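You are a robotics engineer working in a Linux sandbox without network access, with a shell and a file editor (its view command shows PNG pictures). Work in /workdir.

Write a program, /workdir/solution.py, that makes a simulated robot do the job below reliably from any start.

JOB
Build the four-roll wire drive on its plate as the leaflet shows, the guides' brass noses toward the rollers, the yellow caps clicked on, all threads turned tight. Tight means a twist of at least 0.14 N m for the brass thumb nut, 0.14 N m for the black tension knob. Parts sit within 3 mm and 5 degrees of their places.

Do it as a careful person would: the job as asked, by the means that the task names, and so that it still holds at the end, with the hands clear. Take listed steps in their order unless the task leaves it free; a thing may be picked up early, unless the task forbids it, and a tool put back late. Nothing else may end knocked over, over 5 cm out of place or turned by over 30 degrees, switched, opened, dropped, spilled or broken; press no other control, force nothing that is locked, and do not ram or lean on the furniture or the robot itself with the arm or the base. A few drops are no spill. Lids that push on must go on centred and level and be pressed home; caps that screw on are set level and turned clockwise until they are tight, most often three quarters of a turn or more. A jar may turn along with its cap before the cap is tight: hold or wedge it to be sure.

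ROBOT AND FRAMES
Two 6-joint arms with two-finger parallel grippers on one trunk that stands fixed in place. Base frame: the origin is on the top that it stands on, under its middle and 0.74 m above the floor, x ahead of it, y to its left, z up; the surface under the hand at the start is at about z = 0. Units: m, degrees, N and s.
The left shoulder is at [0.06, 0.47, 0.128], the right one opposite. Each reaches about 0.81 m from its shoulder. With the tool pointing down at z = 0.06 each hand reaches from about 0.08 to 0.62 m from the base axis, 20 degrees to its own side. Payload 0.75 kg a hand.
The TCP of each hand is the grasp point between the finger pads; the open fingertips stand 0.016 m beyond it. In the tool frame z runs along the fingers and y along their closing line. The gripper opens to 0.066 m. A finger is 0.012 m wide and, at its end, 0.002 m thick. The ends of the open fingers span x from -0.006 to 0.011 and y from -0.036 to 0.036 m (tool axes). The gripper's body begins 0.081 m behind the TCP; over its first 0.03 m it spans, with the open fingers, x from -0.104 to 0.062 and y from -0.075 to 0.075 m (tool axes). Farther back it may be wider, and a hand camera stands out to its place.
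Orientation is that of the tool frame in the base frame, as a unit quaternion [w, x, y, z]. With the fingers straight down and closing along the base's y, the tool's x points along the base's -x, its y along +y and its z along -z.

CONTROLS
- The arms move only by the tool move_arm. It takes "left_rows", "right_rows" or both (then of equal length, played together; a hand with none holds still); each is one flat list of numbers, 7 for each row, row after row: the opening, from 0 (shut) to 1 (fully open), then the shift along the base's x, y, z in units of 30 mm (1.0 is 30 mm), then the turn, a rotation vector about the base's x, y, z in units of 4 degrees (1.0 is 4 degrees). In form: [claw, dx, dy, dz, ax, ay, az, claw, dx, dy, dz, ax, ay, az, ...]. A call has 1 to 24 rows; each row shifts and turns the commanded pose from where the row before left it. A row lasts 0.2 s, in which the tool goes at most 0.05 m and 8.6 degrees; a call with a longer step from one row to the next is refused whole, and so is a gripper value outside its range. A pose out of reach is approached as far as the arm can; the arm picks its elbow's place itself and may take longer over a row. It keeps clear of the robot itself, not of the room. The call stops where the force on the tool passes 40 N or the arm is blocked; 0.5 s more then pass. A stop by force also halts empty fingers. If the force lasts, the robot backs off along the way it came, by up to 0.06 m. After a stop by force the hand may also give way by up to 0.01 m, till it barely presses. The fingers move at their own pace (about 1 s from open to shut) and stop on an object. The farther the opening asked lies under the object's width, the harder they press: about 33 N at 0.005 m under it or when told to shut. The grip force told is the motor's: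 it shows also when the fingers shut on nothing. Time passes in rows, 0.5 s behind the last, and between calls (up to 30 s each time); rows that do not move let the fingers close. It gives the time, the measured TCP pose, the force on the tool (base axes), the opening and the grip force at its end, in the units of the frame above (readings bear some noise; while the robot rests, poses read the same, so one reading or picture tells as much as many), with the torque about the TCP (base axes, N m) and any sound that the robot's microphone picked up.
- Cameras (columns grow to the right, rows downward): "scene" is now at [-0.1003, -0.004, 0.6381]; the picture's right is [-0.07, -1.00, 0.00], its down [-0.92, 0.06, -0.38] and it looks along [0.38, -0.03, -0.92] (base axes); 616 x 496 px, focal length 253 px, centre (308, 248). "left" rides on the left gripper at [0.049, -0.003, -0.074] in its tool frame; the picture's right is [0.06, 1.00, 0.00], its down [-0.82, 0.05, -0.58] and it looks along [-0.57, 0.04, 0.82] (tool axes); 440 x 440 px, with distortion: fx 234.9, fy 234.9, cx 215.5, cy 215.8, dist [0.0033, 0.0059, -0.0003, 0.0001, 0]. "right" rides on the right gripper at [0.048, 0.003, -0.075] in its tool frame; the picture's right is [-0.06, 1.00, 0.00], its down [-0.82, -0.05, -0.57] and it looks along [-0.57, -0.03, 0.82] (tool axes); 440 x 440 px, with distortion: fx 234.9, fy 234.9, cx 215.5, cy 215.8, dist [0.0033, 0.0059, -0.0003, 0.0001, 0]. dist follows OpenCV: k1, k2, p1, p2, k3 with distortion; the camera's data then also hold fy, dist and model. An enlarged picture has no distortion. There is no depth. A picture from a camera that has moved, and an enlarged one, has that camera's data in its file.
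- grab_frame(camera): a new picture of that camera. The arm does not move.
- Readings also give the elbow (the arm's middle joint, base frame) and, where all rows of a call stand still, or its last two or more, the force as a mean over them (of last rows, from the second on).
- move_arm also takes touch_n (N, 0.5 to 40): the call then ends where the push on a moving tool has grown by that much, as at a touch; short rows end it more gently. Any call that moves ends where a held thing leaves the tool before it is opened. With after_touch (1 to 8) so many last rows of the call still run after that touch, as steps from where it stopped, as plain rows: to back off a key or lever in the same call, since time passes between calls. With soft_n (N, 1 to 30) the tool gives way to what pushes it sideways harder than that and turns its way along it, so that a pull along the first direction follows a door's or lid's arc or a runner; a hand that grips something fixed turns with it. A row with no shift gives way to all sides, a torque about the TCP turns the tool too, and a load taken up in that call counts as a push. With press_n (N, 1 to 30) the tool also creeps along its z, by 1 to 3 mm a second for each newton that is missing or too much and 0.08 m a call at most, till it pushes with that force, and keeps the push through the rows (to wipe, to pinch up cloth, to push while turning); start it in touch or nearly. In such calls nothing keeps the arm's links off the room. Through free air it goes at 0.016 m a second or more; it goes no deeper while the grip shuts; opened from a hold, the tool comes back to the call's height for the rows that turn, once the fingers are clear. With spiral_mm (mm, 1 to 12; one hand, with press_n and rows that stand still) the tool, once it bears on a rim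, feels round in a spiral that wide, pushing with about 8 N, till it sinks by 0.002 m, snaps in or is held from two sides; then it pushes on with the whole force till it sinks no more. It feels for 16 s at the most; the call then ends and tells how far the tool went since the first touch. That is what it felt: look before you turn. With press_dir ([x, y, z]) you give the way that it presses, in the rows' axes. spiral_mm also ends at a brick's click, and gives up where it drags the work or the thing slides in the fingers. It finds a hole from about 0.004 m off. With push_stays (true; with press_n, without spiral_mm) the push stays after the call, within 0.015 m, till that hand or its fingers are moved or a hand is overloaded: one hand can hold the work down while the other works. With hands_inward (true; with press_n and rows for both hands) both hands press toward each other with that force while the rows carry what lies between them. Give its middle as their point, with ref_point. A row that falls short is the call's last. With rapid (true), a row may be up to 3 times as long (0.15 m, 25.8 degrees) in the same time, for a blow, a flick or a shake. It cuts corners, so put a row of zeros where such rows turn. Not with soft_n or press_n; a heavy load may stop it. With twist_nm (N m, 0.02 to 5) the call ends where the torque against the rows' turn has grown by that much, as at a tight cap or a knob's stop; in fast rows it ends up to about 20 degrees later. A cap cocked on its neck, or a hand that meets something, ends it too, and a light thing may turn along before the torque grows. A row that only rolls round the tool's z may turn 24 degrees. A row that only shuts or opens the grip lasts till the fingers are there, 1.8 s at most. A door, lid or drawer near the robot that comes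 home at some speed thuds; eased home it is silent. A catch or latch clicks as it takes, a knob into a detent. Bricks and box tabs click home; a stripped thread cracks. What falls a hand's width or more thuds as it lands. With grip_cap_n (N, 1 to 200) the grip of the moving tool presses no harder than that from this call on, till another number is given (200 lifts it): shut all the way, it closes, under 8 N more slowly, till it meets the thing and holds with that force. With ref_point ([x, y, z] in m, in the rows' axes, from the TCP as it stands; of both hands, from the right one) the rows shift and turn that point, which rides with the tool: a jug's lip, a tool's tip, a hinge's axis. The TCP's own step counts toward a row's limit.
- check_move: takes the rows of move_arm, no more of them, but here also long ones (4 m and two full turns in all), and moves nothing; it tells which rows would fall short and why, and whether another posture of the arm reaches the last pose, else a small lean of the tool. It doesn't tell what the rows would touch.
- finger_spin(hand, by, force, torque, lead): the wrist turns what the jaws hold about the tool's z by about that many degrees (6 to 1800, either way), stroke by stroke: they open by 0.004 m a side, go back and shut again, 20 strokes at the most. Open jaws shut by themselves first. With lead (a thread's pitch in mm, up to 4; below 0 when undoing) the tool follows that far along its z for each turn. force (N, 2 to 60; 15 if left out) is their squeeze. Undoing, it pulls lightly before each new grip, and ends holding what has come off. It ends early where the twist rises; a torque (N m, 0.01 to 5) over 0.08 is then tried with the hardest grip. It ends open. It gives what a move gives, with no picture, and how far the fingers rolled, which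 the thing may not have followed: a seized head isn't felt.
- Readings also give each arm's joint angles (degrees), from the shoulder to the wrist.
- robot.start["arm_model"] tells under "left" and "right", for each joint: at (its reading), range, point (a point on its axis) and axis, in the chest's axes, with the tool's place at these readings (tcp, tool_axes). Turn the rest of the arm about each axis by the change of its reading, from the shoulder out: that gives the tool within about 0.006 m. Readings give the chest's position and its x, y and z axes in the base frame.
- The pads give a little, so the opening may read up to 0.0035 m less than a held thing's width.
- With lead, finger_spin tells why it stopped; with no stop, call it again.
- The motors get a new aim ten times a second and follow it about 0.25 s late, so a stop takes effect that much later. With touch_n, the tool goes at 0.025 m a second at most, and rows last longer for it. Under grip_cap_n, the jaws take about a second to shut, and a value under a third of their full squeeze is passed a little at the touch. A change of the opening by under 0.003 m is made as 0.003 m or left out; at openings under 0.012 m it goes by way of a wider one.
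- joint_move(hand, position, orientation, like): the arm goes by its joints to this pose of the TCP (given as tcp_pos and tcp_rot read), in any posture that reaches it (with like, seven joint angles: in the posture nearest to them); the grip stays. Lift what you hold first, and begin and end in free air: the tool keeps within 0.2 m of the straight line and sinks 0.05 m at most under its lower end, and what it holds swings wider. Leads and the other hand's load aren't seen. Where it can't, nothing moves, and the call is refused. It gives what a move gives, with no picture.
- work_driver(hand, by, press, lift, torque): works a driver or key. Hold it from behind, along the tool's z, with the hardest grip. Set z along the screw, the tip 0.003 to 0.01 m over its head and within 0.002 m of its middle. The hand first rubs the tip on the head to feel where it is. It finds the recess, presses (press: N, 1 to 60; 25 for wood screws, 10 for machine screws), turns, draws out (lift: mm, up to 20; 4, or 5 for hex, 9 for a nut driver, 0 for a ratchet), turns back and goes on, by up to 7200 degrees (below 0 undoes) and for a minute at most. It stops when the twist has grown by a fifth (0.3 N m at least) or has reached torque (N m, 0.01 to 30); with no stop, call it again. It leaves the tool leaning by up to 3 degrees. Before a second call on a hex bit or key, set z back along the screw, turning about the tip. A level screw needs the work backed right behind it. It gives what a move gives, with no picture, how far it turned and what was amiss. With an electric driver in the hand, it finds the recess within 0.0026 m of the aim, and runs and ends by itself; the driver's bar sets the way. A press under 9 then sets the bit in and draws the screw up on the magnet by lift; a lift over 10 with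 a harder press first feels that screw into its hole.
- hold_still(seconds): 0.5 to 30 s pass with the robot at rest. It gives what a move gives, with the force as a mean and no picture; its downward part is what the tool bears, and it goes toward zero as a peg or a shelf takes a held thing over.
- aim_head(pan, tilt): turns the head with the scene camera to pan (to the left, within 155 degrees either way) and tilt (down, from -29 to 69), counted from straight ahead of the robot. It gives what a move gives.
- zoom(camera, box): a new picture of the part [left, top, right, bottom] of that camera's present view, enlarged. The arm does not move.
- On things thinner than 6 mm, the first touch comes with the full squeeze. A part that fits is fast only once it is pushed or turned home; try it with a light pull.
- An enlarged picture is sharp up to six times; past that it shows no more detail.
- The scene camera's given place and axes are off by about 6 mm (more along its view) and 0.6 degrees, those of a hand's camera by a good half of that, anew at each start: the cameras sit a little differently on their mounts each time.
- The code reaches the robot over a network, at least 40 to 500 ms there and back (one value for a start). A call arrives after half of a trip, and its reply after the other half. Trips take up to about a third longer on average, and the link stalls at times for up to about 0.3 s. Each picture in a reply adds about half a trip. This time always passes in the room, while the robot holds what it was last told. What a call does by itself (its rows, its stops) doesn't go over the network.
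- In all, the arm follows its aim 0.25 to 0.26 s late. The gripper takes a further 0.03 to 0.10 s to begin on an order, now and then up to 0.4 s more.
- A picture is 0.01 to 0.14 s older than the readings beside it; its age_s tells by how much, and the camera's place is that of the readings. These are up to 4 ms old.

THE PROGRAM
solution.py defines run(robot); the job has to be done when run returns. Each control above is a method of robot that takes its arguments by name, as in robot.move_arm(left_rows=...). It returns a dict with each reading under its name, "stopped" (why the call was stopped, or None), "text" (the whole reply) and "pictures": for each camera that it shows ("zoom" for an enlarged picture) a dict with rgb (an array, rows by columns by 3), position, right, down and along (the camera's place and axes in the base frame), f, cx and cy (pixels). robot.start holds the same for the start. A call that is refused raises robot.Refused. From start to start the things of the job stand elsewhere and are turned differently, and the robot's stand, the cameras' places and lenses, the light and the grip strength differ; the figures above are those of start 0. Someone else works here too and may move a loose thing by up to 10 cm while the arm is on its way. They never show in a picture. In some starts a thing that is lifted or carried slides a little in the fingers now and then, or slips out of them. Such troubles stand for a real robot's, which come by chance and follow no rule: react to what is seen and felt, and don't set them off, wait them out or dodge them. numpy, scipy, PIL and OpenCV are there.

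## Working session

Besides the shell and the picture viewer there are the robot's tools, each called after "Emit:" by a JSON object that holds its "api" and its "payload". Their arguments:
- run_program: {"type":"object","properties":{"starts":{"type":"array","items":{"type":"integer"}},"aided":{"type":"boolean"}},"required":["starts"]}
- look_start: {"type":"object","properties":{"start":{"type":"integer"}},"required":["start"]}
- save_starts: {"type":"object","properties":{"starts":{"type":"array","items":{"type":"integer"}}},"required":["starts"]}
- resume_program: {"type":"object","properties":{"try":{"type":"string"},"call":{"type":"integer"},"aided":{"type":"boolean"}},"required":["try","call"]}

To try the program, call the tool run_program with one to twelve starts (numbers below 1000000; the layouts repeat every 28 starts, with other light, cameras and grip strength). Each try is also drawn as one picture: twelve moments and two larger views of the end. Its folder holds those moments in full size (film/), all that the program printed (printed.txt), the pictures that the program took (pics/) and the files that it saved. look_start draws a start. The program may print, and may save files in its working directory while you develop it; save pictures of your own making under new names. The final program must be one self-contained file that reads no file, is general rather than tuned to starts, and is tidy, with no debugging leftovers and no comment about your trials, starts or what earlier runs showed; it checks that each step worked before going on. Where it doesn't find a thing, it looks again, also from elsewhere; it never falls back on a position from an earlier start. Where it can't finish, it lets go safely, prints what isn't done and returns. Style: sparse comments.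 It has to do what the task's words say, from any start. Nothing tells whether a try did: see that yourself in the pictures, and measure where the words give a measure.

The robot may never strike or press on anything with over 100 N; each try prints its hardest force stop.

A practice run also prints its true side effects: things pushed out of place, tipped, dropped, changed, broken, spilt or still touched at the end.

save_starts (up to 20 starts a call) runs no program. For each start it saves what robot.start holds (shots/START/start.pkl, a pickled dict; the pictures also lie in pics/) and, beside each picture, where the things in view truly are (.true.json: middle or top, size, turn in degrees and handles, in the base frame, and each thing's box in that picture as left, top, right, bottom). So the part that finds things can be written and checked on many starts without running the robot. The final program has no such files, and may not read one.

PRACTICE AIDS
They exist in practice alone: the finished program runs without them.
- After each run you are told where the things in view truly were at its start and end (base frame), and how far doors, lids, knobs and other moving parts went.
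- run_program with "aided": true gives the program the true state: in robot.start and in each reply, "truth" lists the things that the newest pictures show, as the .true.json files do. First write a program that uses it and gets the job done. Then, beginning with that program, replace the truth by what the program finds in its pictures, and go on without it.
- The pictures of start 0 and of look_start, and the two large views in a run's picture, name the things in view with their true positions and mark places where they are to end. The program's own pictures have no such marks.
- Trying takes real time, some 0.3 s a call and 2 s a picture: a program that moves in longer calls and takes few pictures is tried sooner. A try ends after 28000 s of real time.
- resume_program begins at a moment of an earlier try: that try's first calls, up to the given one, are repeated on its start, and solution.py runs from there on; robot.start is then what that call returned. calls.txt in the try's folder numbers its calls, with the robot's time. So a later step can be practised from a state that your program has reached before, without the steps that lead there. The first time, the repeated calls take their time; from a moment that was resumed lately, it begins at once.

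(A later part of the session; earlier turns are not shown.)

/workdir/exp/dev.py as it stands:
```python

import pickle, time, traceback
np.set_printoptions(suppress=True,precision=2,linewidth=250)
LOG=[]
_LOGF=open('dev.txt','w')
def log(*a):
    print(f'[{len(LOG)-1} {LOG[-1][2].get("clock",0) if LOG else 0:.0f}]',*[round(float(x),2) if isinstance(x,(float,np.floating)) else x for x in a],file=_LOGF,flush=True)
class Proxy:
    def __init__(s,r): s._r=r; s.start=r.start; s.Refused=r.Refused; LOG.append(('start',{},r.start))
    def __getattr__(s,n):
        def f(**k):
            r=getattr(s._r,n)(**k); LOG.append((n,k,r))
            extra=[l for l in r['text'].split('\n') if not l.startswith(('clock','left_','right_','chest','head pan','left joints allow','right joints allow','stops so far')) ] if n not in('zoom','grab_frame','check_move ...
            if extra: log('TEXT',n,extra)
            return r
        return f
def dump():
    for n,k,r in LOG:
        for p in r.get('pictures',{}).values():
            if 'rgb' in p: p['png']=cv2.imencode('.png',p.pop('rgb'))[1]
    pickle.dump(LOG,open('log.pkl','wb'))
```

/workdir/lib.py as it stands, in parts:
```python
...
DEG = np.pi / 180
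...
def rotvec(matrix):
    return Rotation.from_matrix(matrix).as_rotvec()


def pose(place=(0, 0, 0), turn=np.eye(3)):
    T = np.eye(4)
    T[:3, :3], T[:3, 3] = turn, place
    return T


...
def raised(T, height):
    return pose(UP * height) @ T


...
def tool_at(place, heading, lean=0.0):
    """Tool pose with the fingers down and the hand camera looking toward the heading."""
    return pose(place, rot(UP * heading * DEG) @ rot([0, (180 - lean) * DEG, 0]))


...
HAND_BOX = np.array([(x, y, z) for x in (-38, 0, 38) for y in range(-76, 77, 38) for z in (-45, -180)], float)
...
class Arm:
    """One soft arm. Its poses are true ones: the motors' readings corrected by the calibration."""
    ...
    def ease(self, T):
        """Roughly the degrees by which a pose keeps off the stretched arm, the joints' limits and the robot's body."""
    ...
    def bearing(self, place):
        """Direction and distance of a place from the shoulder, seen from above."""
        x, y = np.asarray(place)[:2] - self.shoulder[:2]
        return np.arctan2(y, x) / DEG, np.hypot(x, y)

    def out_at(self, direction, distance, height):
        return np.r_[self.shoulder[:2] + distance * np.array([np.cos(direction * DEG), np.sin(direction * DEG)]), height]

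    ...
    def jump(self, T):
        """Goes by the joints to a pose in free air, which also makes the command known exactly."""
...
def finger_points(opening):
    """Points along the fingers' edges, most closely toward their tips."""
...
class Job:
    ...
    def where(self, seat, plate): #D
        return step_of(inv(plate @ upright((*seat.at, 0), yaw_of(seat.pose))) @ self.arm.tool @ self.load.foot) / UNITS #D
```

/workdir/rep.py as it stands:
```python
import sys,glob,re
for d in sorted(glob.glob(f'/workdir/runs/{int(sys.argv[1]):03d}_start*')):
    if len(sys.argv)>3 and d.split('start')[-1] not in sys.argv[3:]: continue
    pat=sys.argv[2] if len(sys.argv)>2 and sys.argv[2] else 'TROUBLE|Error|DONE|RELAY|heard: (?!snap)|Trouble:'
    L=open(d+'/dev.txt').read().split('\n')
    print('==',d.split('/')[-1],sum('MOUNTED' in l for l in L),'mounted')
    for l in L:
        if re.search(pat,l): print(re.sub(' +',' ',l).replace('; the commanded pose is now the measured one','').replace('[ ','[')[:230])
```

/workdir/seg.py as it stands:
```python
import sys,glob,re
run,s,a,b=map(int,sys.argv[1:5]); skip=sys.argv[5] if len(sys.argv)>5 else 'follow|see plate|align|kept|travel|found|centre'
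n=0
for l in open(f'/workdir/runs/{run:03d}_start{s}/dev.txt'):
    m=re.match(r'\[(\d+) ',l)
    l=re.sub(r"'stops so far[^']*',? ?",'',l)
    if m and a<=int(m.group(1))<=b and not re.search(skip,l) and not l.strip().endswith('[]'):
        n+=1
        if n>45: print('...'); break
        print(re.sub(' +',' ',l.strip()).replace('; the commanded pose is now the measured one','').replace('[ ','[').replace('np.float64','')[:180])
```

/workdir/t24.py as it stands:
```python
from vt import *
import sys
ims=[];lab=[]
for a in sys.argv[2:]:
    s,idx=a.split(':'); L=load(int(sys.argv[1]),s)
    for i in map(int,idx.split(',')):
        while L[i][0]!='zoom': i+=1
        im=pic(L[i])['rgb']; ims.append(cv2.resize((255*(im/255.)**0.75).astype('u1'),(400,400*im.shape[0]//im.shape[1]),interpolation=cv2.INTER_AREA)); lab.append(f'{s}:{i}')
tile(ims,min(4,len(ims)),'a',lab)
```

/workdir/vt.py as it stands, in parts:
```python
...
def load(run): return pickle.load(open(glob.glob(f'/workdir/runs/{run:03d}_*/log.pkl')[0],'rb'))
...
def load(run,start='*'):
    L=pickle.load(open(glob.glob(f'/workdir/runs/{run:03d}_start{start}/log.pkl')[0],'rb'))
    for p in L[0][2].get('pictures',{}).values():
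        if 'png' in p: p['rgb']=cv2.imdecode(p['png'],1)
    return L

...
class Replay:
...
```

Emit:
{"api": "run_program", "payload": {"starts": [4,7,12,5]}}

```text
start 4: the program ran to its end; ended at 1307 s after 778 calls; force stops 0; side effects: none; picture: runs/017_start4/film.png
truly, at the start (base frame, m): cream drive gear middle [0.345, 0.153, 0.011], turned 24.0 degrees; black hub gear middle [0.151, 0.064, 0.011], turned -77.0 degrees; red feed roller middle [0.273, -0.418, 0.006], turned -169.0 degrees; black hub gear middle [0.34, 0.323, 0.011], turned -173.0 degrees; red feed roller middle [0.382, -0.43, 0.006], turned 174.0 degrees; black hub gear middle [0.204, 0.18, 0.011], turned 109.0 degrees; green pressure roller middle [0.29, -0.29, 0.006], turned -179.0 degrees; black hub gear middle [0.12, 0.328, 0.011], turned 20.0 degrees; green pressure roller middle [0.166, -0.011, 0.006], turned 47.0 degrees; blue inlet guide middle [0.502, 0.16, 0.016], turned -113.0 degrees; white middle guide middle [0.285, 0.217, 0.016], turned 150.0 degrees; orange outlet guide middle [0.187, 0.348, 0.016], turned 41.0 degrees; brass thumb nut middle [0.539, -0.233, 0.015], turned 133.0 degrees; brass thumb nut middle [0.325, -0.361, 0.015], turned 21.0 degrees; yellow axle cap middle [0.187, -0.208, 0.007], turned -74.0 degrees; yellow axle cap middle [0.232, -0.257, 0.007], turned -77.0 degrees
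truly, at the end (base frame, m): cream drive gear middle [0.278, -0.03, 0.055], turned 10.0 degrees; red feed roller middle [0.296, -0.068, 0.06], turned 142.0 degrees; black hub gear middle [0.296, -0.068, 0.055], turned 158.0 degrees; red feed roller middle [0.297, 0.008, 0.06], turned -156.0 degrees; black hub gear middle [0.334, 0.008, 0.055], turned 138.0 degrees; green pressure roller middle [0.333, 0.008, 0.06], turned 165.0 degrees; black hub gear middle [0.334, -0.068, 0.055], turned -118.0 degrees; green pressure roller middle [0.334, -0.068, 0.06], turned 9.0 degrees; blue inlet guide middle [0.315, 0.045, 0.058], turned -90.0 degrees; white middle guide middle [0.315, -0.03, 0.058], turned 90.0 degrees; orange outlet guide middle [0.315, -0.106, 0.058], turned -90.0 degrees; brass thumb nut middle [0.296, -0.068, 0.081], turned -147.0 degrees; brass thumb nut middle [0.296, 0.008, 0.081], turned 71.0 degrees; yellow axle cap middle [0.334, -0.068, 0.073], turned -74.0 degrees; yellow axle cap middle [0.334, 0.008, 0.073], turned -63.0 degrees; black tension knob middle [0.369, 0.056, 0.084], turned -21.0 degrees

start 7: the program ran to its end; ended at 1712 s after 910 calls; force stops 0; side effects: none; picture: runs/017_start7/film.png
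truly, at the start (base frame, m): cream drive gear middle [0.158, 0.128, 0.011], turned 115.0 degrees; black hub gear middle [0.231, 0.286, 0.011], turned -108.0 degrees; red feed roller middle [0.274, -0.077, 0.006], turned -154.0 degrees; black hub gear middle [0.464, 0.266, 0.011], turned 25.0 degrees; red feed roller middle [0.205, -0.008, 0.006], turned 138.0 degrees; black hub gear middle [0.582, 0.387, 0.011], turned 158.0 degrees; green pressure roller middle [0.499, -0.028, 0.006], turned -171.0 degrees; black hub gear middle [0.356, 0.526, 0.011], turned -36.0 degrees; green pressure roller middle [0.425, -0.147, 0.006], turned -170.0 degrees; blue inlet guide middle [0.234, 0.413, 0.016], turned -15.0 degrees; white middle guide middle [0.307, 0.443, 0.016], turned -70.0 degrees; orange outlet guide middle [0.442, 0.384, 0.016], turned -163.0 degrees; brass thumb nut middle [0.224, 0.061, 0.015], turned 34.0 degrees; brass thumb nut middle [0.204, -0.26, 0.015], turned -112.0 degrees; yellow axle cap middle [0.349, -0.039, 0.007], turned -143.0 degrees; yellow axle cap middle [0.485, 0.047, 0.007], turned 170.0 degrees
truly, at the end (base frame, m): cream drive gear middle [0.278, 0.12, 0.055], turned 115.0 degrees; black hub gear middle [0.296, 0.082, 0.055], turned -70.0 degrees; red feed roller middle [0.296, 0.082, 0.06], turned -138.0 degrees; black hub gear middle [0.296, 0.158, 0.055], turned -37.0 degrees; red feed roller middle [0.297, 0.158, 0.06], turned -73.0 degrees; black hub gear middle [0.334, 0.082, 0.055], turned 102.0 degrees; green pressure roller middle [0.334, 0.158, 0.06], turned -128.0 degrees; black hub gear middle [0.334, 0.158, 0.055], turned -80.0 degrees; green pressure roller middle [0.334, 0.082, 0.06], turned 132.0 degrees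; blue inlet guide middle [0.315, 0.196, 0.058], turned -91.0 degrees; white middle guide middle [0.315, 0.12, 0.058], turned -90.0 degrees; orange outlet guide middle [0.315, 0.044, 0.058], turned -90.0 degrees; brass thumb nut middle [0.296, 0.158, 0.081], turned -24.0 degrees; brass thumb nut middle [0.296, 0.082, 0.081], turned -72.0 degrees; yellow axle cap middle [0.334, 0.158, 0.073], turned 97.0 degrees; yellow axle cap middle [0.334, 0.082, 0.074], turned 19.0 degrees

start 12: the program ran to its end; ended at 789 s after 563 calls; force stops 0; side effects: none; picture: runs/017_start12/film.png
truly, at the start (base frame, m): cream drive gear middle [0.154, 0.023, 0.011], turned -38.0 degrees; black hub gear middle [0.378, -0.006, 0.011], turned -101.0 degrees; red feed roller middle [0.333, -0.439, 0.006], turned -37.0 degrees; black hub gear middle [0.374, 0.172, 0.011], turned -145.0 degrees; red feed roller middle [0.461, -0.281, 0.006], turned -109.0 degrees; black hub gear middle [0.303, 0.111, 0.011], turned -94.0 degrees; green pressure roller middle [0.23, -0.421, 0.006], turned 57.0 degrees; black hub gear middle [0.267, 0.271, 0.011], turned 170.0 degrees; green pressure roller middle [0.106, -0.071, 0.006], turned 73.0 degrees; blue inlet guide middle [0.196, 0.092, 0.016], turned 30.0 degrees; white middle guide middle [0.158, 0.167, 0.016], turned 141.0 degrees; orange outlet guide middle [0.084, 0.132, 0.016], turned -84.0 degrees; brass thumb nut middle [0.275, -0.298, 0.015], turned -117.0 degrees; brass thumb nut middle [0.046, -0.349, 0.015], turned 24.0 degrees; yellow axle cap middle [0.469, -0.466, 0.007], turned -114.0 degrees; yellow axle cap middle [0.062, -0.164, 0.007], turned 14.0 degrees
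truly, at the end (base frame, m): cream drive gear middle [0.228, -0.08, 0.055], turned 7.0 degrees; black hub gear middle [0.246, -0.118, 0.055], turned -43.0 degrees; red feed roller middle [0.246, -0.041, 0.06], turned -7.0 degrees; black hub gear middle [0.246, -0.042, 0.055], turned 169.0 degrees; red feed roller middle [0.247, -0.118, 0.06], turned -46.0 degrees; black hub gear middle [0.284, -0.118, 0.055], turned -123.0 degrees; green pressure roller middle [0.284, -0.042, 0.06], turned 57.0 degrees; black hub gear middle [0.284, -0.042, 0.055], turned -176.0 degrees; green pressure roller middle [0.285, -0.118, 0.06], turned 88.0 degrees; blue inlet guide middle [0.265, -0.004, 0.058], turned -90.0 degrees; white middle guide middle [0.265, -0.08, 0.058], turned 90.0 degrees; orange outlet guide middle [0.265, -0.156, 0.058], turned -89.0 degrees; brass thumb nut middle [0.246, -0.042, 0.081], turned -102.0 degrees; brass thumb nut middle [0.046, -0.349, 0.015], turned 24.0 degrees; yellow axle cap middle [0.284, -0.042, 0.073], turned -51.0 degrees; yellow axle cap middle [0.284, -0.118, 0.074], turned 14.0 degrees

start 5: the program ran to its end; ended at 1624 s after 1153 calls; force stops 0; side effects: none; picture: runs/017_start5/film.png
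truly, at the start (base frame, m): cream drive gear middle [0.125, 0.114, 0.011], turned -102.0 degrees; black hub gear middle [0.416, 0.295, 0.011], turned -123.0 degrees; red feed roller middle [0.41, -0.14, 0.006], turned -151.0 degrees; black hub gear middle [0.241, 0.216, 0.011], turned -80.0 degrees; red feed roller middle [0.456, -0.031, 0.006], turned 19.0 degrees; black hub gear middle [0.429, 0.396, 0.011], turned 145.0 degrees; green pressure roller middle [0.291, -0.164, 0.006], turned 121.0 degrees; black hub gear middle [0.341, 0.156, 0.011], turned 121.0 degrees; green pressure roller middle [0.174, -0.02, 0.006], turned 159.0 degrees; blue inlet guide middle [0.027, 0.093, 0.016], turned -153.0 degrees; white middle guide middle [0.103, 0.303, 0.016], turned -1.0 degrees; orange outlet guide middle [0.12, 0.209, 0.016], turned -9.0 degrees; brass thumb nut middle [0.304, -0.384, 0.015], turned -164.0 degrees; brass thumb nut middle [0.209, -0.146, 0.015], turned 115.0 degrees; yellow axle cap middle [0.32, -0.265, 0.007], turned 86.0 degrees; yellow axle cap middle [0.35, -0.383, 0.007], turned 0.0 degrees
truly, at the end (base frame, m): cream drive gear middle [0.228, 0.02, 0.055], turned -117.0 degrees; black hub gear middle [0.284, 0.058, 0.055], turned -93.0 degrees; red feed roller middle [0.247, 0.058, 0.06], turned -166.0 degrees; black hub gear middle [0.246, -0.018, 0.055], turned -63.0 degrees; red feed roller middle [0.247, -0.018, 0.06], turned 76.0 degrees; black hub gear middle [0.246, 0.058, 0.055], turned 44.0 degrees; green pressure roller middle [0.284, 0.058, 0.06], turned 107.0 degrees; black hub gear middle [0.284, -0.018, 0.055], turned -166.0 degrees; green pressure roller middle [0.283, -0.019, 0.06], turned -167.0 degrees; blue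 inlet guide middle [0.265, 0.096, 0.058], turned -90.0 degrees; white middle guide middle [0.265, 0.02, 0.058], turned 90.0 degrees; orange outlet guide middle [0.265, -0.056, 0.058], turned -90.0 degrees; brass thumb nut middle [0.298, -0.36, 0.013], turned -163.0 degrees; brass thumb nut middle [0.246, 0.058, 0.081], turned 134.0 degrees; yellow axle cap middle [0.284, -0.018, 0.073], turned 122.0 degrees; yellow axle cap middle [0.284, 0.058, 0.074], turned -44.0 degrees
```

```bash
cd /workdir; python rep.py 17 'TROUBLE|Error|DONE|RELAY|heard|Trouble:|UNSEEN|CLICK|TWISTS' | cut -c1-160 | head -90
```

```text
== 017_start12 15 mounted
[438 576] TEXT move_arm ['heard: snap']
[439 577] CLICK 14 ['snap'] [16.88 36.34 36.66]
[464 607] TEXT move_arm ['heard: snap']
[535 734] TWISTS [0.28 0.29 0.25] [0.4 -2.2 0.2] 22.8
[539 743] TROUBLE brass thumb nut (front right) the right arm did not get there: out of reach
[542 749] TROUBLE brass thumb nut (front right) the right arm did not get there: out of reach
[545 755] TROUBLE brass thumb nut (front right) the right arm did not get there: out of reach
[548 761] TROUBLE brass thumb nut (front right) the right arm did not get there: out of reach
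[551 767] TROUBLE brass thumb nut (front right) the right arm did not get there: out of reach
[554 772] TROUBLE brass thumb nut (front right) the right arm did not get there: out of reach
[557 778] TROUBLE brass thumb nut (front right) the right arm did not get there: out of reach
[560 783] TROUBLE brass thumb nut (front right) the right arm did not get there: out of reach
[563 789] TROUBLE brass thumb nut (front right) the right arm did not get there: out of reach
 Job(robot).build(); log('DONE')
<run_path>.Trouble: the right arm did not get there: out of reach
== 017_start4 18 mounted
[209 350] TROUBLE red feed roller (front right) the right arm did not get there: stopped in row 6 (right hand): the held thing left the tool
[387 0] TROUBLE orange outlet guide (right) the orange outlet guide (right) did not go onto its peg
[436 667] TEXT move_arm ['heard: snap']
[437 668] CLICK 14 ['snap'] [19.09 37.48 39.5 ]
[477 721] TEXT move_arm ['heard: snap']
[478 722] CLICK 14 ['snap'] [17.85 -37.83 37.91]
[557 869] TWISTS [0.14 0.18 0.14 0.21 0.24 0.27] [-0.9 -3.8 -0.3] 22.6
[636 1012] TWISTS [0.14 0.24 0.25 0.24] [0. -1.9 0.5] 22.6
[706 1160] TWISTS [0.19 0.26 0.19 0.25] [1.9 -3.2 1. ] 27.3
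[774 1298] TWISTS [0.19 0.2 0.26 0.28] [0.1 -1.3 1.3] 27.3
[778 1307] DONE
== 017_start5 15 mounted
[60 98] TROUBLE black hub gear (front left) the left arm did not get there: stopped in row 5 (left hand): the held thing left the tool
[256 0] TROUBLE red feed roller (front right) the red feed roller (front right) did not go onto its peg
[461 604] TEXT move_arm ['heard: snap']
[507 659] TEXT move_arm ['heard: snap']
[508 660] CLICK 14 ['snap'] [17.58 -38.53 37.85]
[517 676] TROUBLE brass thumb nut (front left) the right arm did not get there: stopped in row 5 (right hand): the held thing left the tool
[598 820] TWISTS [0.18 0.25 0.23 0.22] [1.7 3. -0.4] 22.8
[603 0] UNSEEN brass thumb nut [304.61 -362.26 0.02] 0.55
[609 0] UNSEEN brass thumb nut [304.73 -362.14 0.02] 0.55
[615 0] UNSEEN brass thumb nut [304.95 -362.11 0.02] 0.55
[621 0] UNSEEN brass thumb nut [304.97 -362.06 0.01] 0.56
[627 0] UNSEEN brass thumb nut [303.87 -362.79 -0.01] 0.54
[633 0] UNSEEN brass thumb nut [304.53 -362.29 0.02] 0.56
[639 0] UNSEEN brass thumb nut [304.74 -362.23 0.03] 0.55
[645 0] UNSEEN brass thumb nut [305.07 -361.91 0.02] 0.55
[651 0] UNSEEN brass thumb nut [304.72 -362.32 0.02] 0.57
[657 0] UNSEEN brass thumb nut [304.98 -362.05 0.01] 0.53
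[657 0] TROUBLE brass thumb nut (front right) the hand did not get over the brass thumb nut
[665 0] UNSEEN brass thumb nut [305.07 -361.99 0.01] 0.54
[671 0] UNSEEN brass thumb nut [304.61 -362.36 0.02] 0.56
[677 0] UNSEEN brass thumb nut [304.59 -362.29 0.02] 0.55
[683 0] UNSEEN brass thumb nut [304.98 -362.1 0.02] 0.56
[689 0] UNSEEN brass thumb nut [304.59 -362.34 0.02] 0.56
[695 0] UNSEEN brass thumb nut [304.73 -362.21 0.02] 0.56
[701 0] UNSEEN brass thumb nut [304.47 -362.35 0.02] 0.53
[707 0] UNSEEN brass thumb nut [308.31 -360.41 0. ] 0.52
[713 0] UNSEEN brass thumb nut [304.73 -362.29 0.02] 0.54
[719 0] UNSEEN brass thumb nut [305.44 -361.64 0. ] 0.55
[719 0] TROUBLE brass thumb nut (front right) the hand did not get over the brass thumb nut
[727 0] UNSEEN brass thumb nut [304.67 -362.22 0.02] 0.56
[733 0] UNSEEN brass thumb nut [304.97 -362. 0.01] 0.55
[739 0] UNSEEN brass thumb nut [304.91 -362.08 0.02] 0.57
[745 0] UNSEEN brass thumb nut [304.63 -362.24 0.03] 0.56
[751 0] UNSEEN brass thumb nut [304.61 -362.29 0.02] 0.57
[757 0] UNSEEN brass thumb nut [304.76 -362.06 0.02] 0.56
[763 0] UNSEEN brass thumb nut [304.66 -362.28 0.02] 0.54
[769 0] UNSEEN brass thumb nut [304.7 -362.23 0.02] 0.54
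[775 0] UNSEEN brass thumb nut [305.28 -361.88 0.01] 0.55
[781 0] UNSEEN brass thumb nut [304.94 -362.13 0.01] 0.54
[781 0] TROUBLE brass thumb nut (front right) the hand did not get over the brass thumb nut
[789 0] UNSEEN brass thumb nut [304.98 -362.07 0.02] 0.54
[795 0] UNSEEN brass thumb nut [304.76 -362.22 0.02] 0.55
[801 0] UNSEEN brass thumb nut [304.95 -362.09 0.01] 0.55
[807 0] UNSEEN brass thumb nut [304.64 -362.33 0.02] 0.56
[813 0] UNSEEN brass thumb nut [304.77 -362.15 0.02] 0.54
[819 0] UNSEEN brass thumb nut [304.97 -362.15 0.02] 0.55
[825 0] UNSEEN brass thumb nut [304.76 -362.21 0.02] 0.56
[831 0] UNSEEN brass thumb nut [304.82 -362.25 0.02] 0.55
[837 0] UNSEEN brass thumb nut [304.7 -362.36 0.02] 0.57
[843 0] UNSEEN brass thumb nut [304.71 -362.21 0.02] 0.56
[843 0] TROUBLE brass thumb nut (front right) the hand did not get over the brass thumb nut
[851 0] UNSEEN brass thumb nut [304.91 -362.13 0.02] 0.57
[857 0] UNSEEN brass thumb nut [304.74 -362.21 0.01] 0.55
[863 0] UNSEEN brass thumb nut [304.81 -362.13 0.02] 0.55
[869 0] UNSEEN brass thumb nut [304.86 -362.21 0.02] 0.55
[875 0] UNSEEN brass thumb nut [304.32 -362.49 0.01] 0.55
[881 0] UNSEEN brass thumb nut [304.83 -362.19 0.02] 0.56
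[887 0] UNSEEN brass thumb nut [304.91 -362.17 0.02] 0.55
[893 0] UNSEEN brass thumb nut [304.98 -362.15 0.02] 0.57
[899 0] UNSEEN brass thumb nut [304.45 -362.31 0.02] 0.58
[905 0] UNSEEN brass thumb nut [304.66 -362.28 0.02] 0.57
```

```bash
cd /workdir; python rep.py 17 'TROUBLE|Error|DONE|RELAY|heard|Trouble:|UNSEEN|CLICK|TWISTS' 7 | cut -c1-160 | head -30; python seg.py 17 12 458 476; python seg.py 17 12 536 540 'xx'; python - <<'E'
from vt import *
L=load(17,12); print(L[539][2]['text'][:900])
E
python t24.py 17 5:514,516,603,609,256,254 4:387,383
```

```text
== 017_start7 18 mounted
[447 768] TEXT move_arm ['heard: snap']
[448 769] CLICK 14 ['snap'] [19.27 37.98 38.09]
[486 838] TEXT move_arm ['heard: snap']
[513 0] TROUBLE brass thumb nut (front left) the brass thumb nut (front left) did not go onto its peg
[579 1024] TWISTS [0.24 0.17 0.12 0.14 0.24 0.27 0.26] [0. -1.1 0.2] 22.8
[591 0] RELAY right [210. -45. 0.] 75 0
[682 1246] TWISTS [0.13 0.14 0.18 0.21 0.24 0.23] [1.1 -1.6 1.9] 22.8
[714 0] TROUBLE black tension knob (left) the black tension knob (left) did not go onto its peg
[730 0] TROUBLE black tension knob (left) the black tension knob (left) did not go onto its peg
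[732 1325] RELAY left [180. 90. 0.] 300 0
[814 1496] TWISTS [0.18 0.17 0.22 0.19 0.24 0.24 0.27] [-1.3 1.1 1.4] 27.3
[829 0] RELAY right [210. -45. 0.] 75 0
[906 1701] TWISTS [0.21 0.24 0.25] [3.5 -6.1 2.4] 27.6
[910 1711] DONE
[458 0] ENTERED 32 [0.4 0.32 29.27 0.91 -0.08 -0.22] [-0.8 -1.1 0.6]
[463 0] PRESSED 3 24 [0.7 0.39 25.42 0.19 -0.15 -0.23] [1.3 1.1 2.1]
[464 607] TEXT move_arm ['heard: snap']
[466 0] INSPECT yellow axle cap (rear right) 0.94
[468 0] over cap [-1.69 -1.02 -19.35] [-0.99 0. 0. ]
[471 616] MOUNTED yellow axle cap (rear right)
[471 616] plan brass thumb nut (front left) right [278.45 -297.03 0.05] pick 45 0 12.0 40.0
[473 0] plan brass thumb nut (front left) right [278.35 -297.79 -0.26] pick 45 0 12.0 40.0
[475 0] at part 0.93 0.83 [278.3 -297.9 -0.55] [-0.06 -0.1 -0.29]
[537 737] follow right 4 q [65. 22. 78. 3. 79. -54.] way [0. -1. -1. 0. 1. 0.] lag [-0.36 2.24 1.33 -0.03 -0.42 -1.39] dq [-0. 0.35 0.05 -0.01 0.11 -1.08] err [-0.22 -0.55 -3.07]
[538 0] see plate 0.95 98 [-0.34 -0.42 0.01 -0.57 -0.18 -0.13]
[538 0] INSPECT brass thumb nut (front left) 0.77
[538 0] MOUNTED brass thumb nut (front left)
[538 0] plan brass thumb nut (front right) right [49.5 -351.59 -0.01] pick 105 -30 2.0 30.0
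[538 0] travel right [(19.6), (19.6), (19.6), (19.6), (19.6)]
[539 743] TEXT move_arm ["right hand out of reach, approached as far as the arm can: row 15 (row 15: the arm would meet the robot's body; short by 0.024 m and 3.0 degrees)"]
[539 743] TROUBLE brass thumb nut (front right) the right arm did not get there: out of reach
clock: 743.1
left_tcp_pos: [0.2974, 0.4658, 0.2014]
left_tcp_rot: [0.001, 0.003, 1.0, -0.015]
left_ft_force: [0.8, -0.5, 0.3]
left_moment: [0.01, -0.02, -0.04]
left_width: 0.0225
left_grip_force: 0.1
left_joint angles: [-0.4, -22.8, 0.0, 117.9, 1.7, 84.9, -1.1]
left_elbow: [-0.002, 0.47, 0.428]
right_tcp_pos: [0.0424, -0.3504, 0.1032]
right_tcp_rot: [0.205, 0.725, -0.621, 0.217]
right_ft_force: [1.5, 0.7, 1.6]
right_moment: [-0.05, 0.03, 0.02]
right_width: 0.0657
right_grip_force: 0.0
right_joint angles: [97.2, -14.1, 0.0, 137.7, 0.7, 91.1, -1.8]
right_elbow: [0.0621, -0.485, 0.433]
right hand out of reach, approached as far as the arm can: row 15 (row 15: the arm would meet the robot's body; short by 0.024 m and 3.0 degrees)
right joints allow a turn about the tool's z of: [170.0, -170.0]
chest position: [-0.0, 0.0, 0.1281]
chest axes: [[1.0, 0.0, 0.0], [0.0, 1.0, 0.0], [0.0, 0.0, 1.0]]
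```

View /workdir/v/a.png

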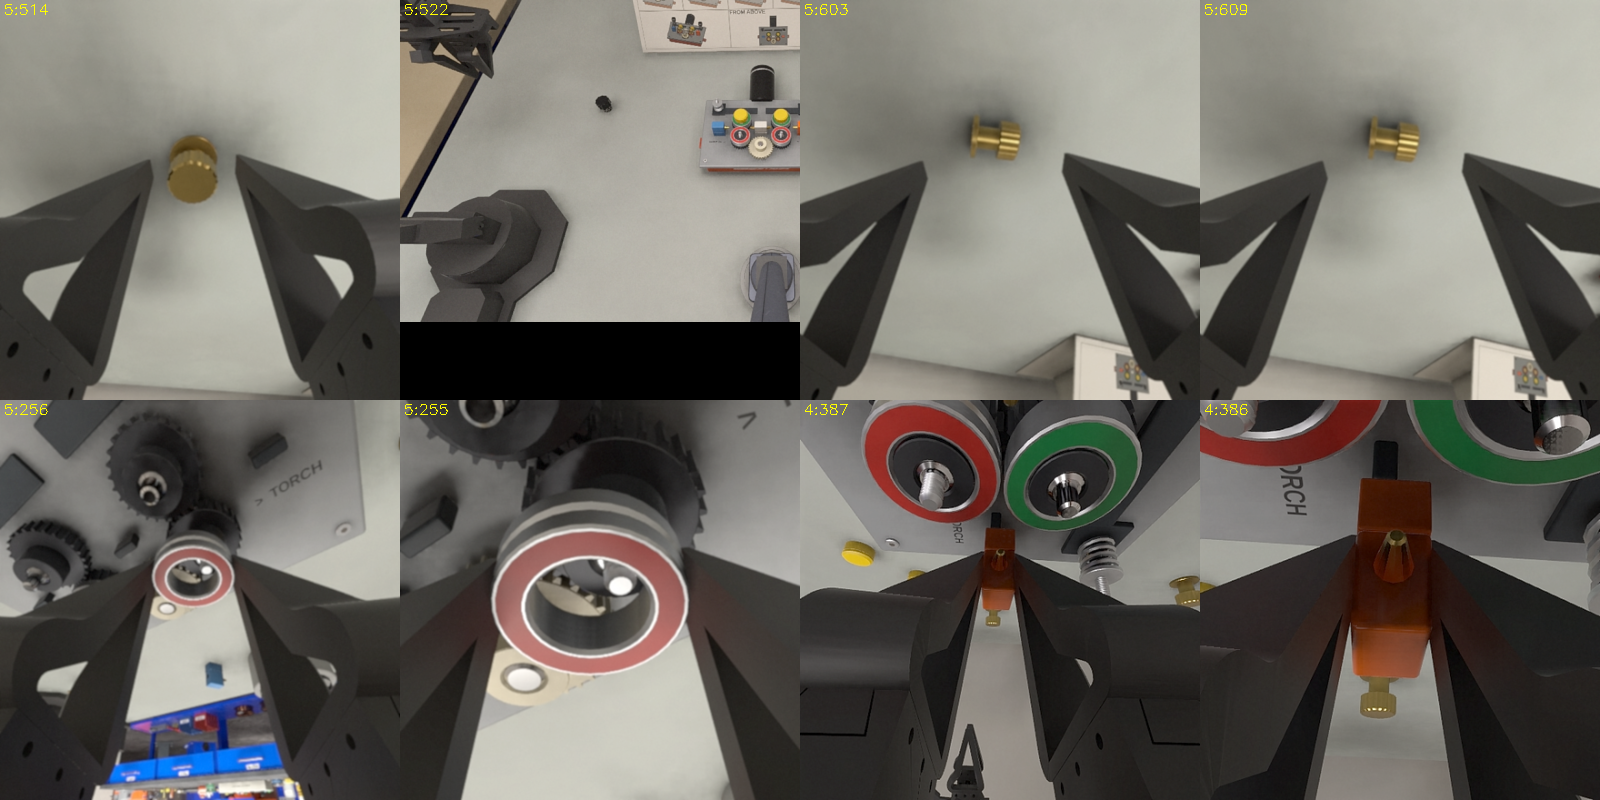

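```bash
cd /workdir; ls exp; cat > exp/reach2.py <<'E'

def run(robot):
    robot=Proxy(robot)
    try:
        arm=Arm(robot,'right',[]); arm.jump(tool_at((120,-250,200),70))
        def check(T,opening=0.5):
            rows=[]; aim=arm.aim
            for G in (raised(T,200-T[2,3]),T):
                rows+=[opening,*((G-aim)[:3,3]/30),*(rotvec(G[:3,:3]@aim[:3,:3].T)/(4*DEG))]; aim=G
            r=robot.check_move(right_rows=[float(x) for x in rows]); return r
        r=check(tool_at((46,-349,32),97,-30)); log(r)
        r=check(tool_at((146,-249,32),97,0)); log(r)
        out=[]
        rng=np.random.default_rng(0)
        for k in range(700):
            d=rng.uniform(-30,125); dist=rng.uniform(105,200); z=rng.choice([18,32,32,75,150]); tw=rng.uniform(-150,150); lean=rng.choice([0,0,10,-10,20,-20,30,-30,-45,50])
            T=tool_at(arm.out_at(d,dist,z),d+tw,lean); op=rng.choice([0.45,1.0])
            out.append((T,op,check(T,op)['text']))
        for turn in range(-60,270,30):
            for lean in (0,10,-10,20,-20,30,-30,-45,50):
                T=tool_at((46,-349,20),turn,lean)@pose((0,0,-12)); out.append((T,0.45,check(T,0.45)['text']))
        pickle.dump(out,open('reach.pkl','wb'))
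    except Exception: log(traceback.format_exc())
    finally: dump()
E
cat lib.py exp/dev.py exp/reach2.py > solution.py
```

```text
base.py
dev.py
e1.py
e10.py
e2.py
e3.py
e4.py
e5.py
e6.py
e7.py
e8.py
e9.py
full.py
kin.py
```

Emit:
{"api": "run_program", "payload": {"starts": [12], "aided": true}}

```text
start 12: the program ran to its end; ended at 58 s after 802 calls; force stops 0; side effects: none; picture: runs/018_start12/film.png
truly, at the start (base frame, m): cream drive gear middle [0.154, 0.023, 0.011], turned -38.0 degrees; black hub gear middle [0.378, -0.006, 0.011], turned -101.0 degrees; red feed roller middle [0.333, -0.439, 0.006], turned -37.0 degrees; black hub gear middle [0.374, 0.172, 0.011], turned -145.0 degrees; red feed roller middle [0.461, -0.281, 0.006], turned -109.0 degrees; black hub gear middle [0.303, 0.111, 0.011], turned -94.0 degrees; green pressure roller middle [0.23, -0.421, 0.006], turned 57.0 degrees; black hub gear middle [0.267, 0.271, 0.011], turned 170.0 degrees; green pressure roller middle [0.106, -0.071, 0.006], turned 73.0 degrees; blue inlet guide middle [0.196, 0.092, 0.016], turned 30.0 degrees; white middle guide middle [0.158, 0.167, 0.016], turned 141.0 degrees; orange outlet guide middle [0.084, 0.132, 0.016], turned -84.0 degrees; brass thumb nut middle [0.275, -0.298, 0.015], turned -117.0 degrees; brass thumb nut middle [0.046, -0.349, 0.015], turned 24.0 degrees; yellow axle cap middle [0.469, -0.466, 0.007], turned -114.0 degrees; yellow axle cap middle [0.062, -0.164, 0.007], turned 14.0 degrees
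truly, at the end (base frame, m): cream drive gear middle [0.154, 0.023, 0.011], turned -38.0 degrees; black hub gear middle [0.378, -0.006, 0.011], turned -101.0 degrees; black hub gear middle [0.374, 0.172, 0.011], turned -145.0 degrees; red feed roller middle [0.461, -0.281, 0.006], turned -109.0 degrees; black hub gear middle [0.303, 0.111, 0.011], turned -94.0 degrees; black hub gear middle [0.267, 0.271, 0.011], turned 170.0 degrees; green pressure roller middle [0.106, -0.071, 0.006], turned 73.0 degrees; blue inlet guide middle [0.196, 0.092, 0.016], turned 30.0 degrees; white middle guide middle [0.158, 0.167, 0.016], turned 141.0 degrees; orange outlet guide middle [0.084, 0.132, 0.016], turned -84.0 degrees; brass thumb nut middle [0.275, -0.298, 0.015], turned -117.0 degrees; brass thumb nut middle [0.046, -0.349, 0.015], turned 24.0 degrees; yellow axle cap middle [0.469, -0.466, 0.007], turned -114.0 degrees; yellow axle cap middle [0.062, -0.164, 0.007], turned 14.0 degrees; black tension knob middle [0.102, 0.321, 0.016], turned -30.0 degrees; black tension knob middle [0.413, -0.201, 0.016], turned -43.0 degrees
```

```bash
cd /workdir; cut -c1-700 runs/018_start12/dev.txt | head -5; cat > t29.py <<'E'
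from vt import *
import re,collections
R=pickle.load(open('runs/018_start12/reach.pkl','rb'))
L=load(18,12); arm=Arm(Replay(L),'right',[])
print(collections.Counter(re.sub(r'-?[\d.]+','#',t)[:150] for _,_,t in R).most_common(8))
for k in range(11):
    print(-60+30*k,[('ok ' if 'row 2' not in t else 'B  ' if 'body' in t else 'X  ')+f'{arm.ease(T):4.0f}' for T,_,t in R[700+9*k:709+9*k]])
E
python t29.py
```

```text
[2 0] {'stopped': None, 'text': "right hand would fall short: row 2 (row 2: the arm would meet the robot's body; short by 0.071 m and 0.0 degrees; no clear posture reaches the last pose from here; it does with the tool turned by [-2.0, 13.0, -8.0] degrees about the base axes)", 'right hand would fall short': "row 2 (row 2: the arm would meet the robot's body; short by 0.071 m and 0.0 degrees; no clear posture reaches the last pose from here; it does with the tool turned by [-2.0, 13.0, -8.0] degrees about the base axes)", 'truth': [{'name': 'cream drive gear', 'centre': [0.154, 0.023, 0.011], 'size': [0.043, 0.043, 0.022], 'yaw': -38.0, 'tilt': 0, 'foot_top_z': [0.0, 0.022]}, {'name': 'black
[3 0] {'stopped': None, 'text': 'every row is in reach', 'every row is in reach': '', 'truth': [{'name': 'cream drive gear', 'centre': [0.154, 0.023, 0.011], 'size': [0.043, 0.043, 0.022], 'yaw': -38.0, 'tilt': 0, 'foot_top_z': [0.0, 0.022]}, {'name': 'black hub gear', 'centre': [0.378, -0.006, 0.011], 'size': [0.036, 0.036, 0.022], 'yaw': -101.0, 'tilt': 0, 'foot_top_z': [0.0, 0.022]}, {'name': 'red feed roller', 'centre': [0.333, -0.439, 0.006], 'size': [0.037, 0.037, 0.012], 'yaw': -37.0, 'tilt': 0, 'foot_top_z': [0.0, 0.012]}, {'name': 'black hub gear', 'centre': [0.374, 0.172, 0.011], 'size': [0.036, 0.036, 0.022], 'yaw': -145.0, 'tilt': 0, 'foot_top_z': [0.0, 0.022]},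 {'name': 'red fee
[("right hand would fall short: row # (row #: the arm would meet the robot's body; short by # m and # degrees; no clear posture reaches the last pose fro", 423), ('every row is in reach', 307), ('right hand would fall short: row #, # (row #: joint # at its end (# is at the shoulder); short by # m and # degrees; no clear posture reaches the last', 36), ('right hand would fall short: row #, # (row #: joint # at its end (# is at the shoulder); short by # m and # degrees; another posture of the arm reache', 19), ("right hand would fall short: row # (row #: the arm would meet the robot's body; short by # m and # degrees; another posture of the arm reaches the las", 8), ("right hand would fall short: row #, # (row #: the arm can't take that pose from this posture; short by # m and # degrees; no clear posture reaches the", 3), ('right hand would fall short: row # (row #: joint # at its end (# is at the shoulder); short by # m and # degrees; no clear posture reaches the last po', 2), ("right hand would fall short: row #, # (row #: the arm can't take that pose from this posture; short by # m and # degrees; another posture of the arm r", 1)]
-60 ['B   -18', 'B   -13', 'B   -34', 'B    -7', 'B   -48', 'B    -3', 'B   -46', 'B   -50', 'B    -7']
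-30 ['B   -35', 'B   -30', 'B   -44', 'B   -25', 'B   -44', 'B   -19', 'B   -43', 'B   -44', 'B    -8']
0 ['B   -31', 'B   -32', 'B   -32', 'B   -32', 'B   -32', 'B   -32', 'B   -31', 'B   -32', 'B   -27']
30 ['B   -36', 'B   -37', 'B   -34', 'B   -37', 'B   -31', 'B   -36', 'B   -27', 'B   -19', 'B   -37']
60 ['B   -25', 'B   -41', 'B   -20', 'B   -53', 'B   -14', 'B   -53', 'B    -8', 'B     1', 'ok  -42']
90 ['B   -13', 'B   -29', 'ok   -8', 'B   -43', 'ok   -2', 'B   -47', 'ok    4', 'ok   13', 'ok  -48']
120 ['B   -18', 'B   -34', 'B   -13', 'B   -48', 'B    -7', 'B   -46', 'B    -1', 'B     8', 'B   -47']
150 ['B   -35', 'B   -44', 'B   -30', 'B   -44', 'B   -25', 'B   -43', 'B   -19', 'B   -11', 'B   -44']
180 ['B   -31', 'B   -32', 'B   -32', 'B   -32', 'B   -32', 'B   -31', 'B   -32', 'B   -29', 'B   -32']
210 ['B   -36', 'B   -34', 'B   -37', 'B   -31', 'B   -37', 'B   -27', 'B   -36', 'B   -37', 'B   -17']
240 ['B   -25', 'B   -20', 'B   -41', 'B   -14', 'B   -53', 'B    -8', 'B   -53', 'ok  -49', 'B    -4']
```

```bash
cd /workdir; cat > t29.py <<'E'
from vt import *
import re,collections
from scipy.optimize import differential_evolution
R=pickle.load(open('runs/018_start12/reach.pkl','rb'))
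L=load(18,12); arm=Arm(Replay(L),'right',[])
R=[(T,op,'every' in t) for T,op,t in R if 'every' in t or ("row 2 (row 2: the arm would meet" in t)]
Ts=np.array([r[0] for r in R]); op=np.array([r[1] for r in R]); ok=np.array([r[2] for r in R])
def dist(P):
    W=np.einsum('nij,nkj->nki',Ts[:,:3,:3],np.broadcast_to(P,(len(Ts),*P.shape[-2:])))+Ts[:,None,:3,3]-arm.shoulder
    return np.hypot(W[...,0],W[...,1]).min(1)
box=dist(HAND_BOX)
fin=dist(np.array([finger_points(o*66) for o in op])); fin1=dist(finger_points(66)); tcp=dist(np.zeros((1,3)))
print(len(R),ok.sum(),'box>110 but fails',((box>110)&~ok).sum(),'box<110 but ok',((box<110)&ok).sum())
for i in np.where((box>110)&~ok)[0]: print('F',op[i],np.r_[box[i],fin[i],fin1[i],tcp[i],Ts[i,2,3],arm.bearing(Ts[i,:3,3])[0]].round())
for i in np.where((box>110)&ok&(fin<118))[0]: print('ok',op[i],np.r_[box[i],fin[i],fin1[i],tcp[i],Ts[i,2,3],arm.bearing(Ts[i,:3,3])[0]].round())
print(np.sort(box[ok&(Ts[:,2,3]<80)])[:20])
E
python t29.py
```

```text
738 307 box>110 but fails 13 box<110 but ok 188
F 1.0 [110. 104. 104. 139.  32.  52.]
F 0.45 [111.  90.  94. 106.  32.  29.]
F 0.45 [129. 114. 109. 136.  32. 114.]
F 1.0 [125. 105. 105. 121.  18. 100.]
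F 1.0 [111. 109. 109. 158.  18. -20.]
F 0.45 [119. 102.  98. 124.  32. -25.]
F 1.0 [116. 111. 111. 127.  18.  74.]
F 0.45 [114.  91.  93. 109.  75. -30.]
F 1.0 [111.  88.  88. 108.  32. 106.]
F 0.45 [131. 112. 109. 130.  28.  98.]
F 0.45 [111. 105.  97. 129.  28.  94.]
F 0.45 [126. 108. 104. 130.  28.  98.]
F 0.45 [117. 109. 101. 129.  28.  94.]
ok 1.0 [112. 111. 111. 156. 150.  11.]
ok 0.45 [113. 107. 109. 123. 150.  57.]
ok 0.45 [117. 112. 113. 128.  30.  96.]
ok 0.45 [135. 112. 114. 130.  28.  96.]
[33.68 39.55 40.75 42.92 55.56 56.96 69.6  70.94 73.09 75.17 76.08 76.73 79.15 79.79 79.9  80.46 81.67 81.84 83.62 84.13]
```

```bash
cd /workdir; sed -i '/^print\|^for i in/d' t29.py; cat >> t29.py <<'E'
def d3(P,Rr,H):
    W=np.einsum('nij,kj->nki',Ts[:,:3,:3],P)+Ts[:,None,:3,3]-[*arm.shoulder[:2],0]
    s=np.hypot(W[...,0],W[...,1])-Rr; z=W[...,2]-H
    return np.maximum(s,z).min(1)
def pts(x):
    a,b,c,d,e,f,g=x[2:]
    return np.array([(u,v,w) for u in (-a,0,b) for v in np.linspace(-c,c,5) for w in np.linspace(-d,-180,8)]+[(u,v,w) for u in(-e,f) for v in (-g,0,g) for w in (16,-d)])
def cost(x):
    m=d3(pts(x),*x[:2]); return np.sum(1/(1+np.exp(np.clip(np.where(ok,m,-m)/1.5,-30,30))))
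r=differential_evolution(cost,[(109,111),(40,260),(10,110),(10,80),(30,90),(10,90),(0,40),(0,40),(0,60)],maxiter=40,popsize=10,seed=1,polish=False)
print(r.x,r.fun); m=d3(pts(r.x),*r.x[:2]); print(np.sort(m[ok])[:12],np.sort(m[~ok])[::-1][:12])
E
time python t29.py
```

```text
[110.92 112.76  14.95  36.81  64.67  74.13   4.12  11.7   48.83] 34.82189666121314
[-16.28 -14.22 -10.25 -10.14  -9.32  -7.69  -7.68  -7.1   -7.04  -4.58  -4.42  -3.16] [18.44 17.99 17.99 10.11  8.03  7.63  4.09  1.6   0.51 -0.44 -0.48 -0.81]
real	0m37.519s
user	0m37.630s
sys	0m0.048s
```

```bash
cd /workdir; sed -i '/^r=diff/,$d' t29.py; cat >> t29.py <<'E'
def pts(x):
    a,b,c,d,e,f,g=x[4:]
    return np.array([(u,v,w) for u in (-a,0,b) for v in np.linspace(-c,c,5) for w in np.linspace(-d,-180,4)]+[(u,v,16) for u in(-e,f) for v in (-g,g)])
def mm(x): P=pts(x); return np.minimum(d3(P,*x[:2]),d3(P,*x[2:4]))
def cost(x):
    m=mm(x); return np.sum(1/(1+np.exp(np.clip(np.where(ok,m,-m)/1.0,-30,30))))
r=differential_evolution(cost,[(100,120),(90,160),(0,90),(150,400),(10,110),(10,80),(30,90),(10,90),(0,20),(0,20),(30,45)],maxiter=120,popsize=10,seed=2,polish=False,workers=1)
print(r.x,r.fun); m=mm(r.x); print(np.sort(m[ok])[:12],np.sort(m[~ok])[::-1][:12])
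E
time python t29.py
```

```text
[116.09 120.77  55.22 199.65  12.17  28.9   58.17  72.15   0.18   6.84  44.7 ] 26.864415011576696
[-13.96  -9.49  -9.21  -9.13  -8.61  -8.03  -7.79  -4.79  -4.46  -3.78  -3.64  -2.82] [10.44  8.89  3.06  2.93  2.08  0.59 -0.01 -0.14 -0.42 -0.44 -0.51 -0.54]
real	1m25.215s
user	1m25.292s
sys	0m0.056s
```

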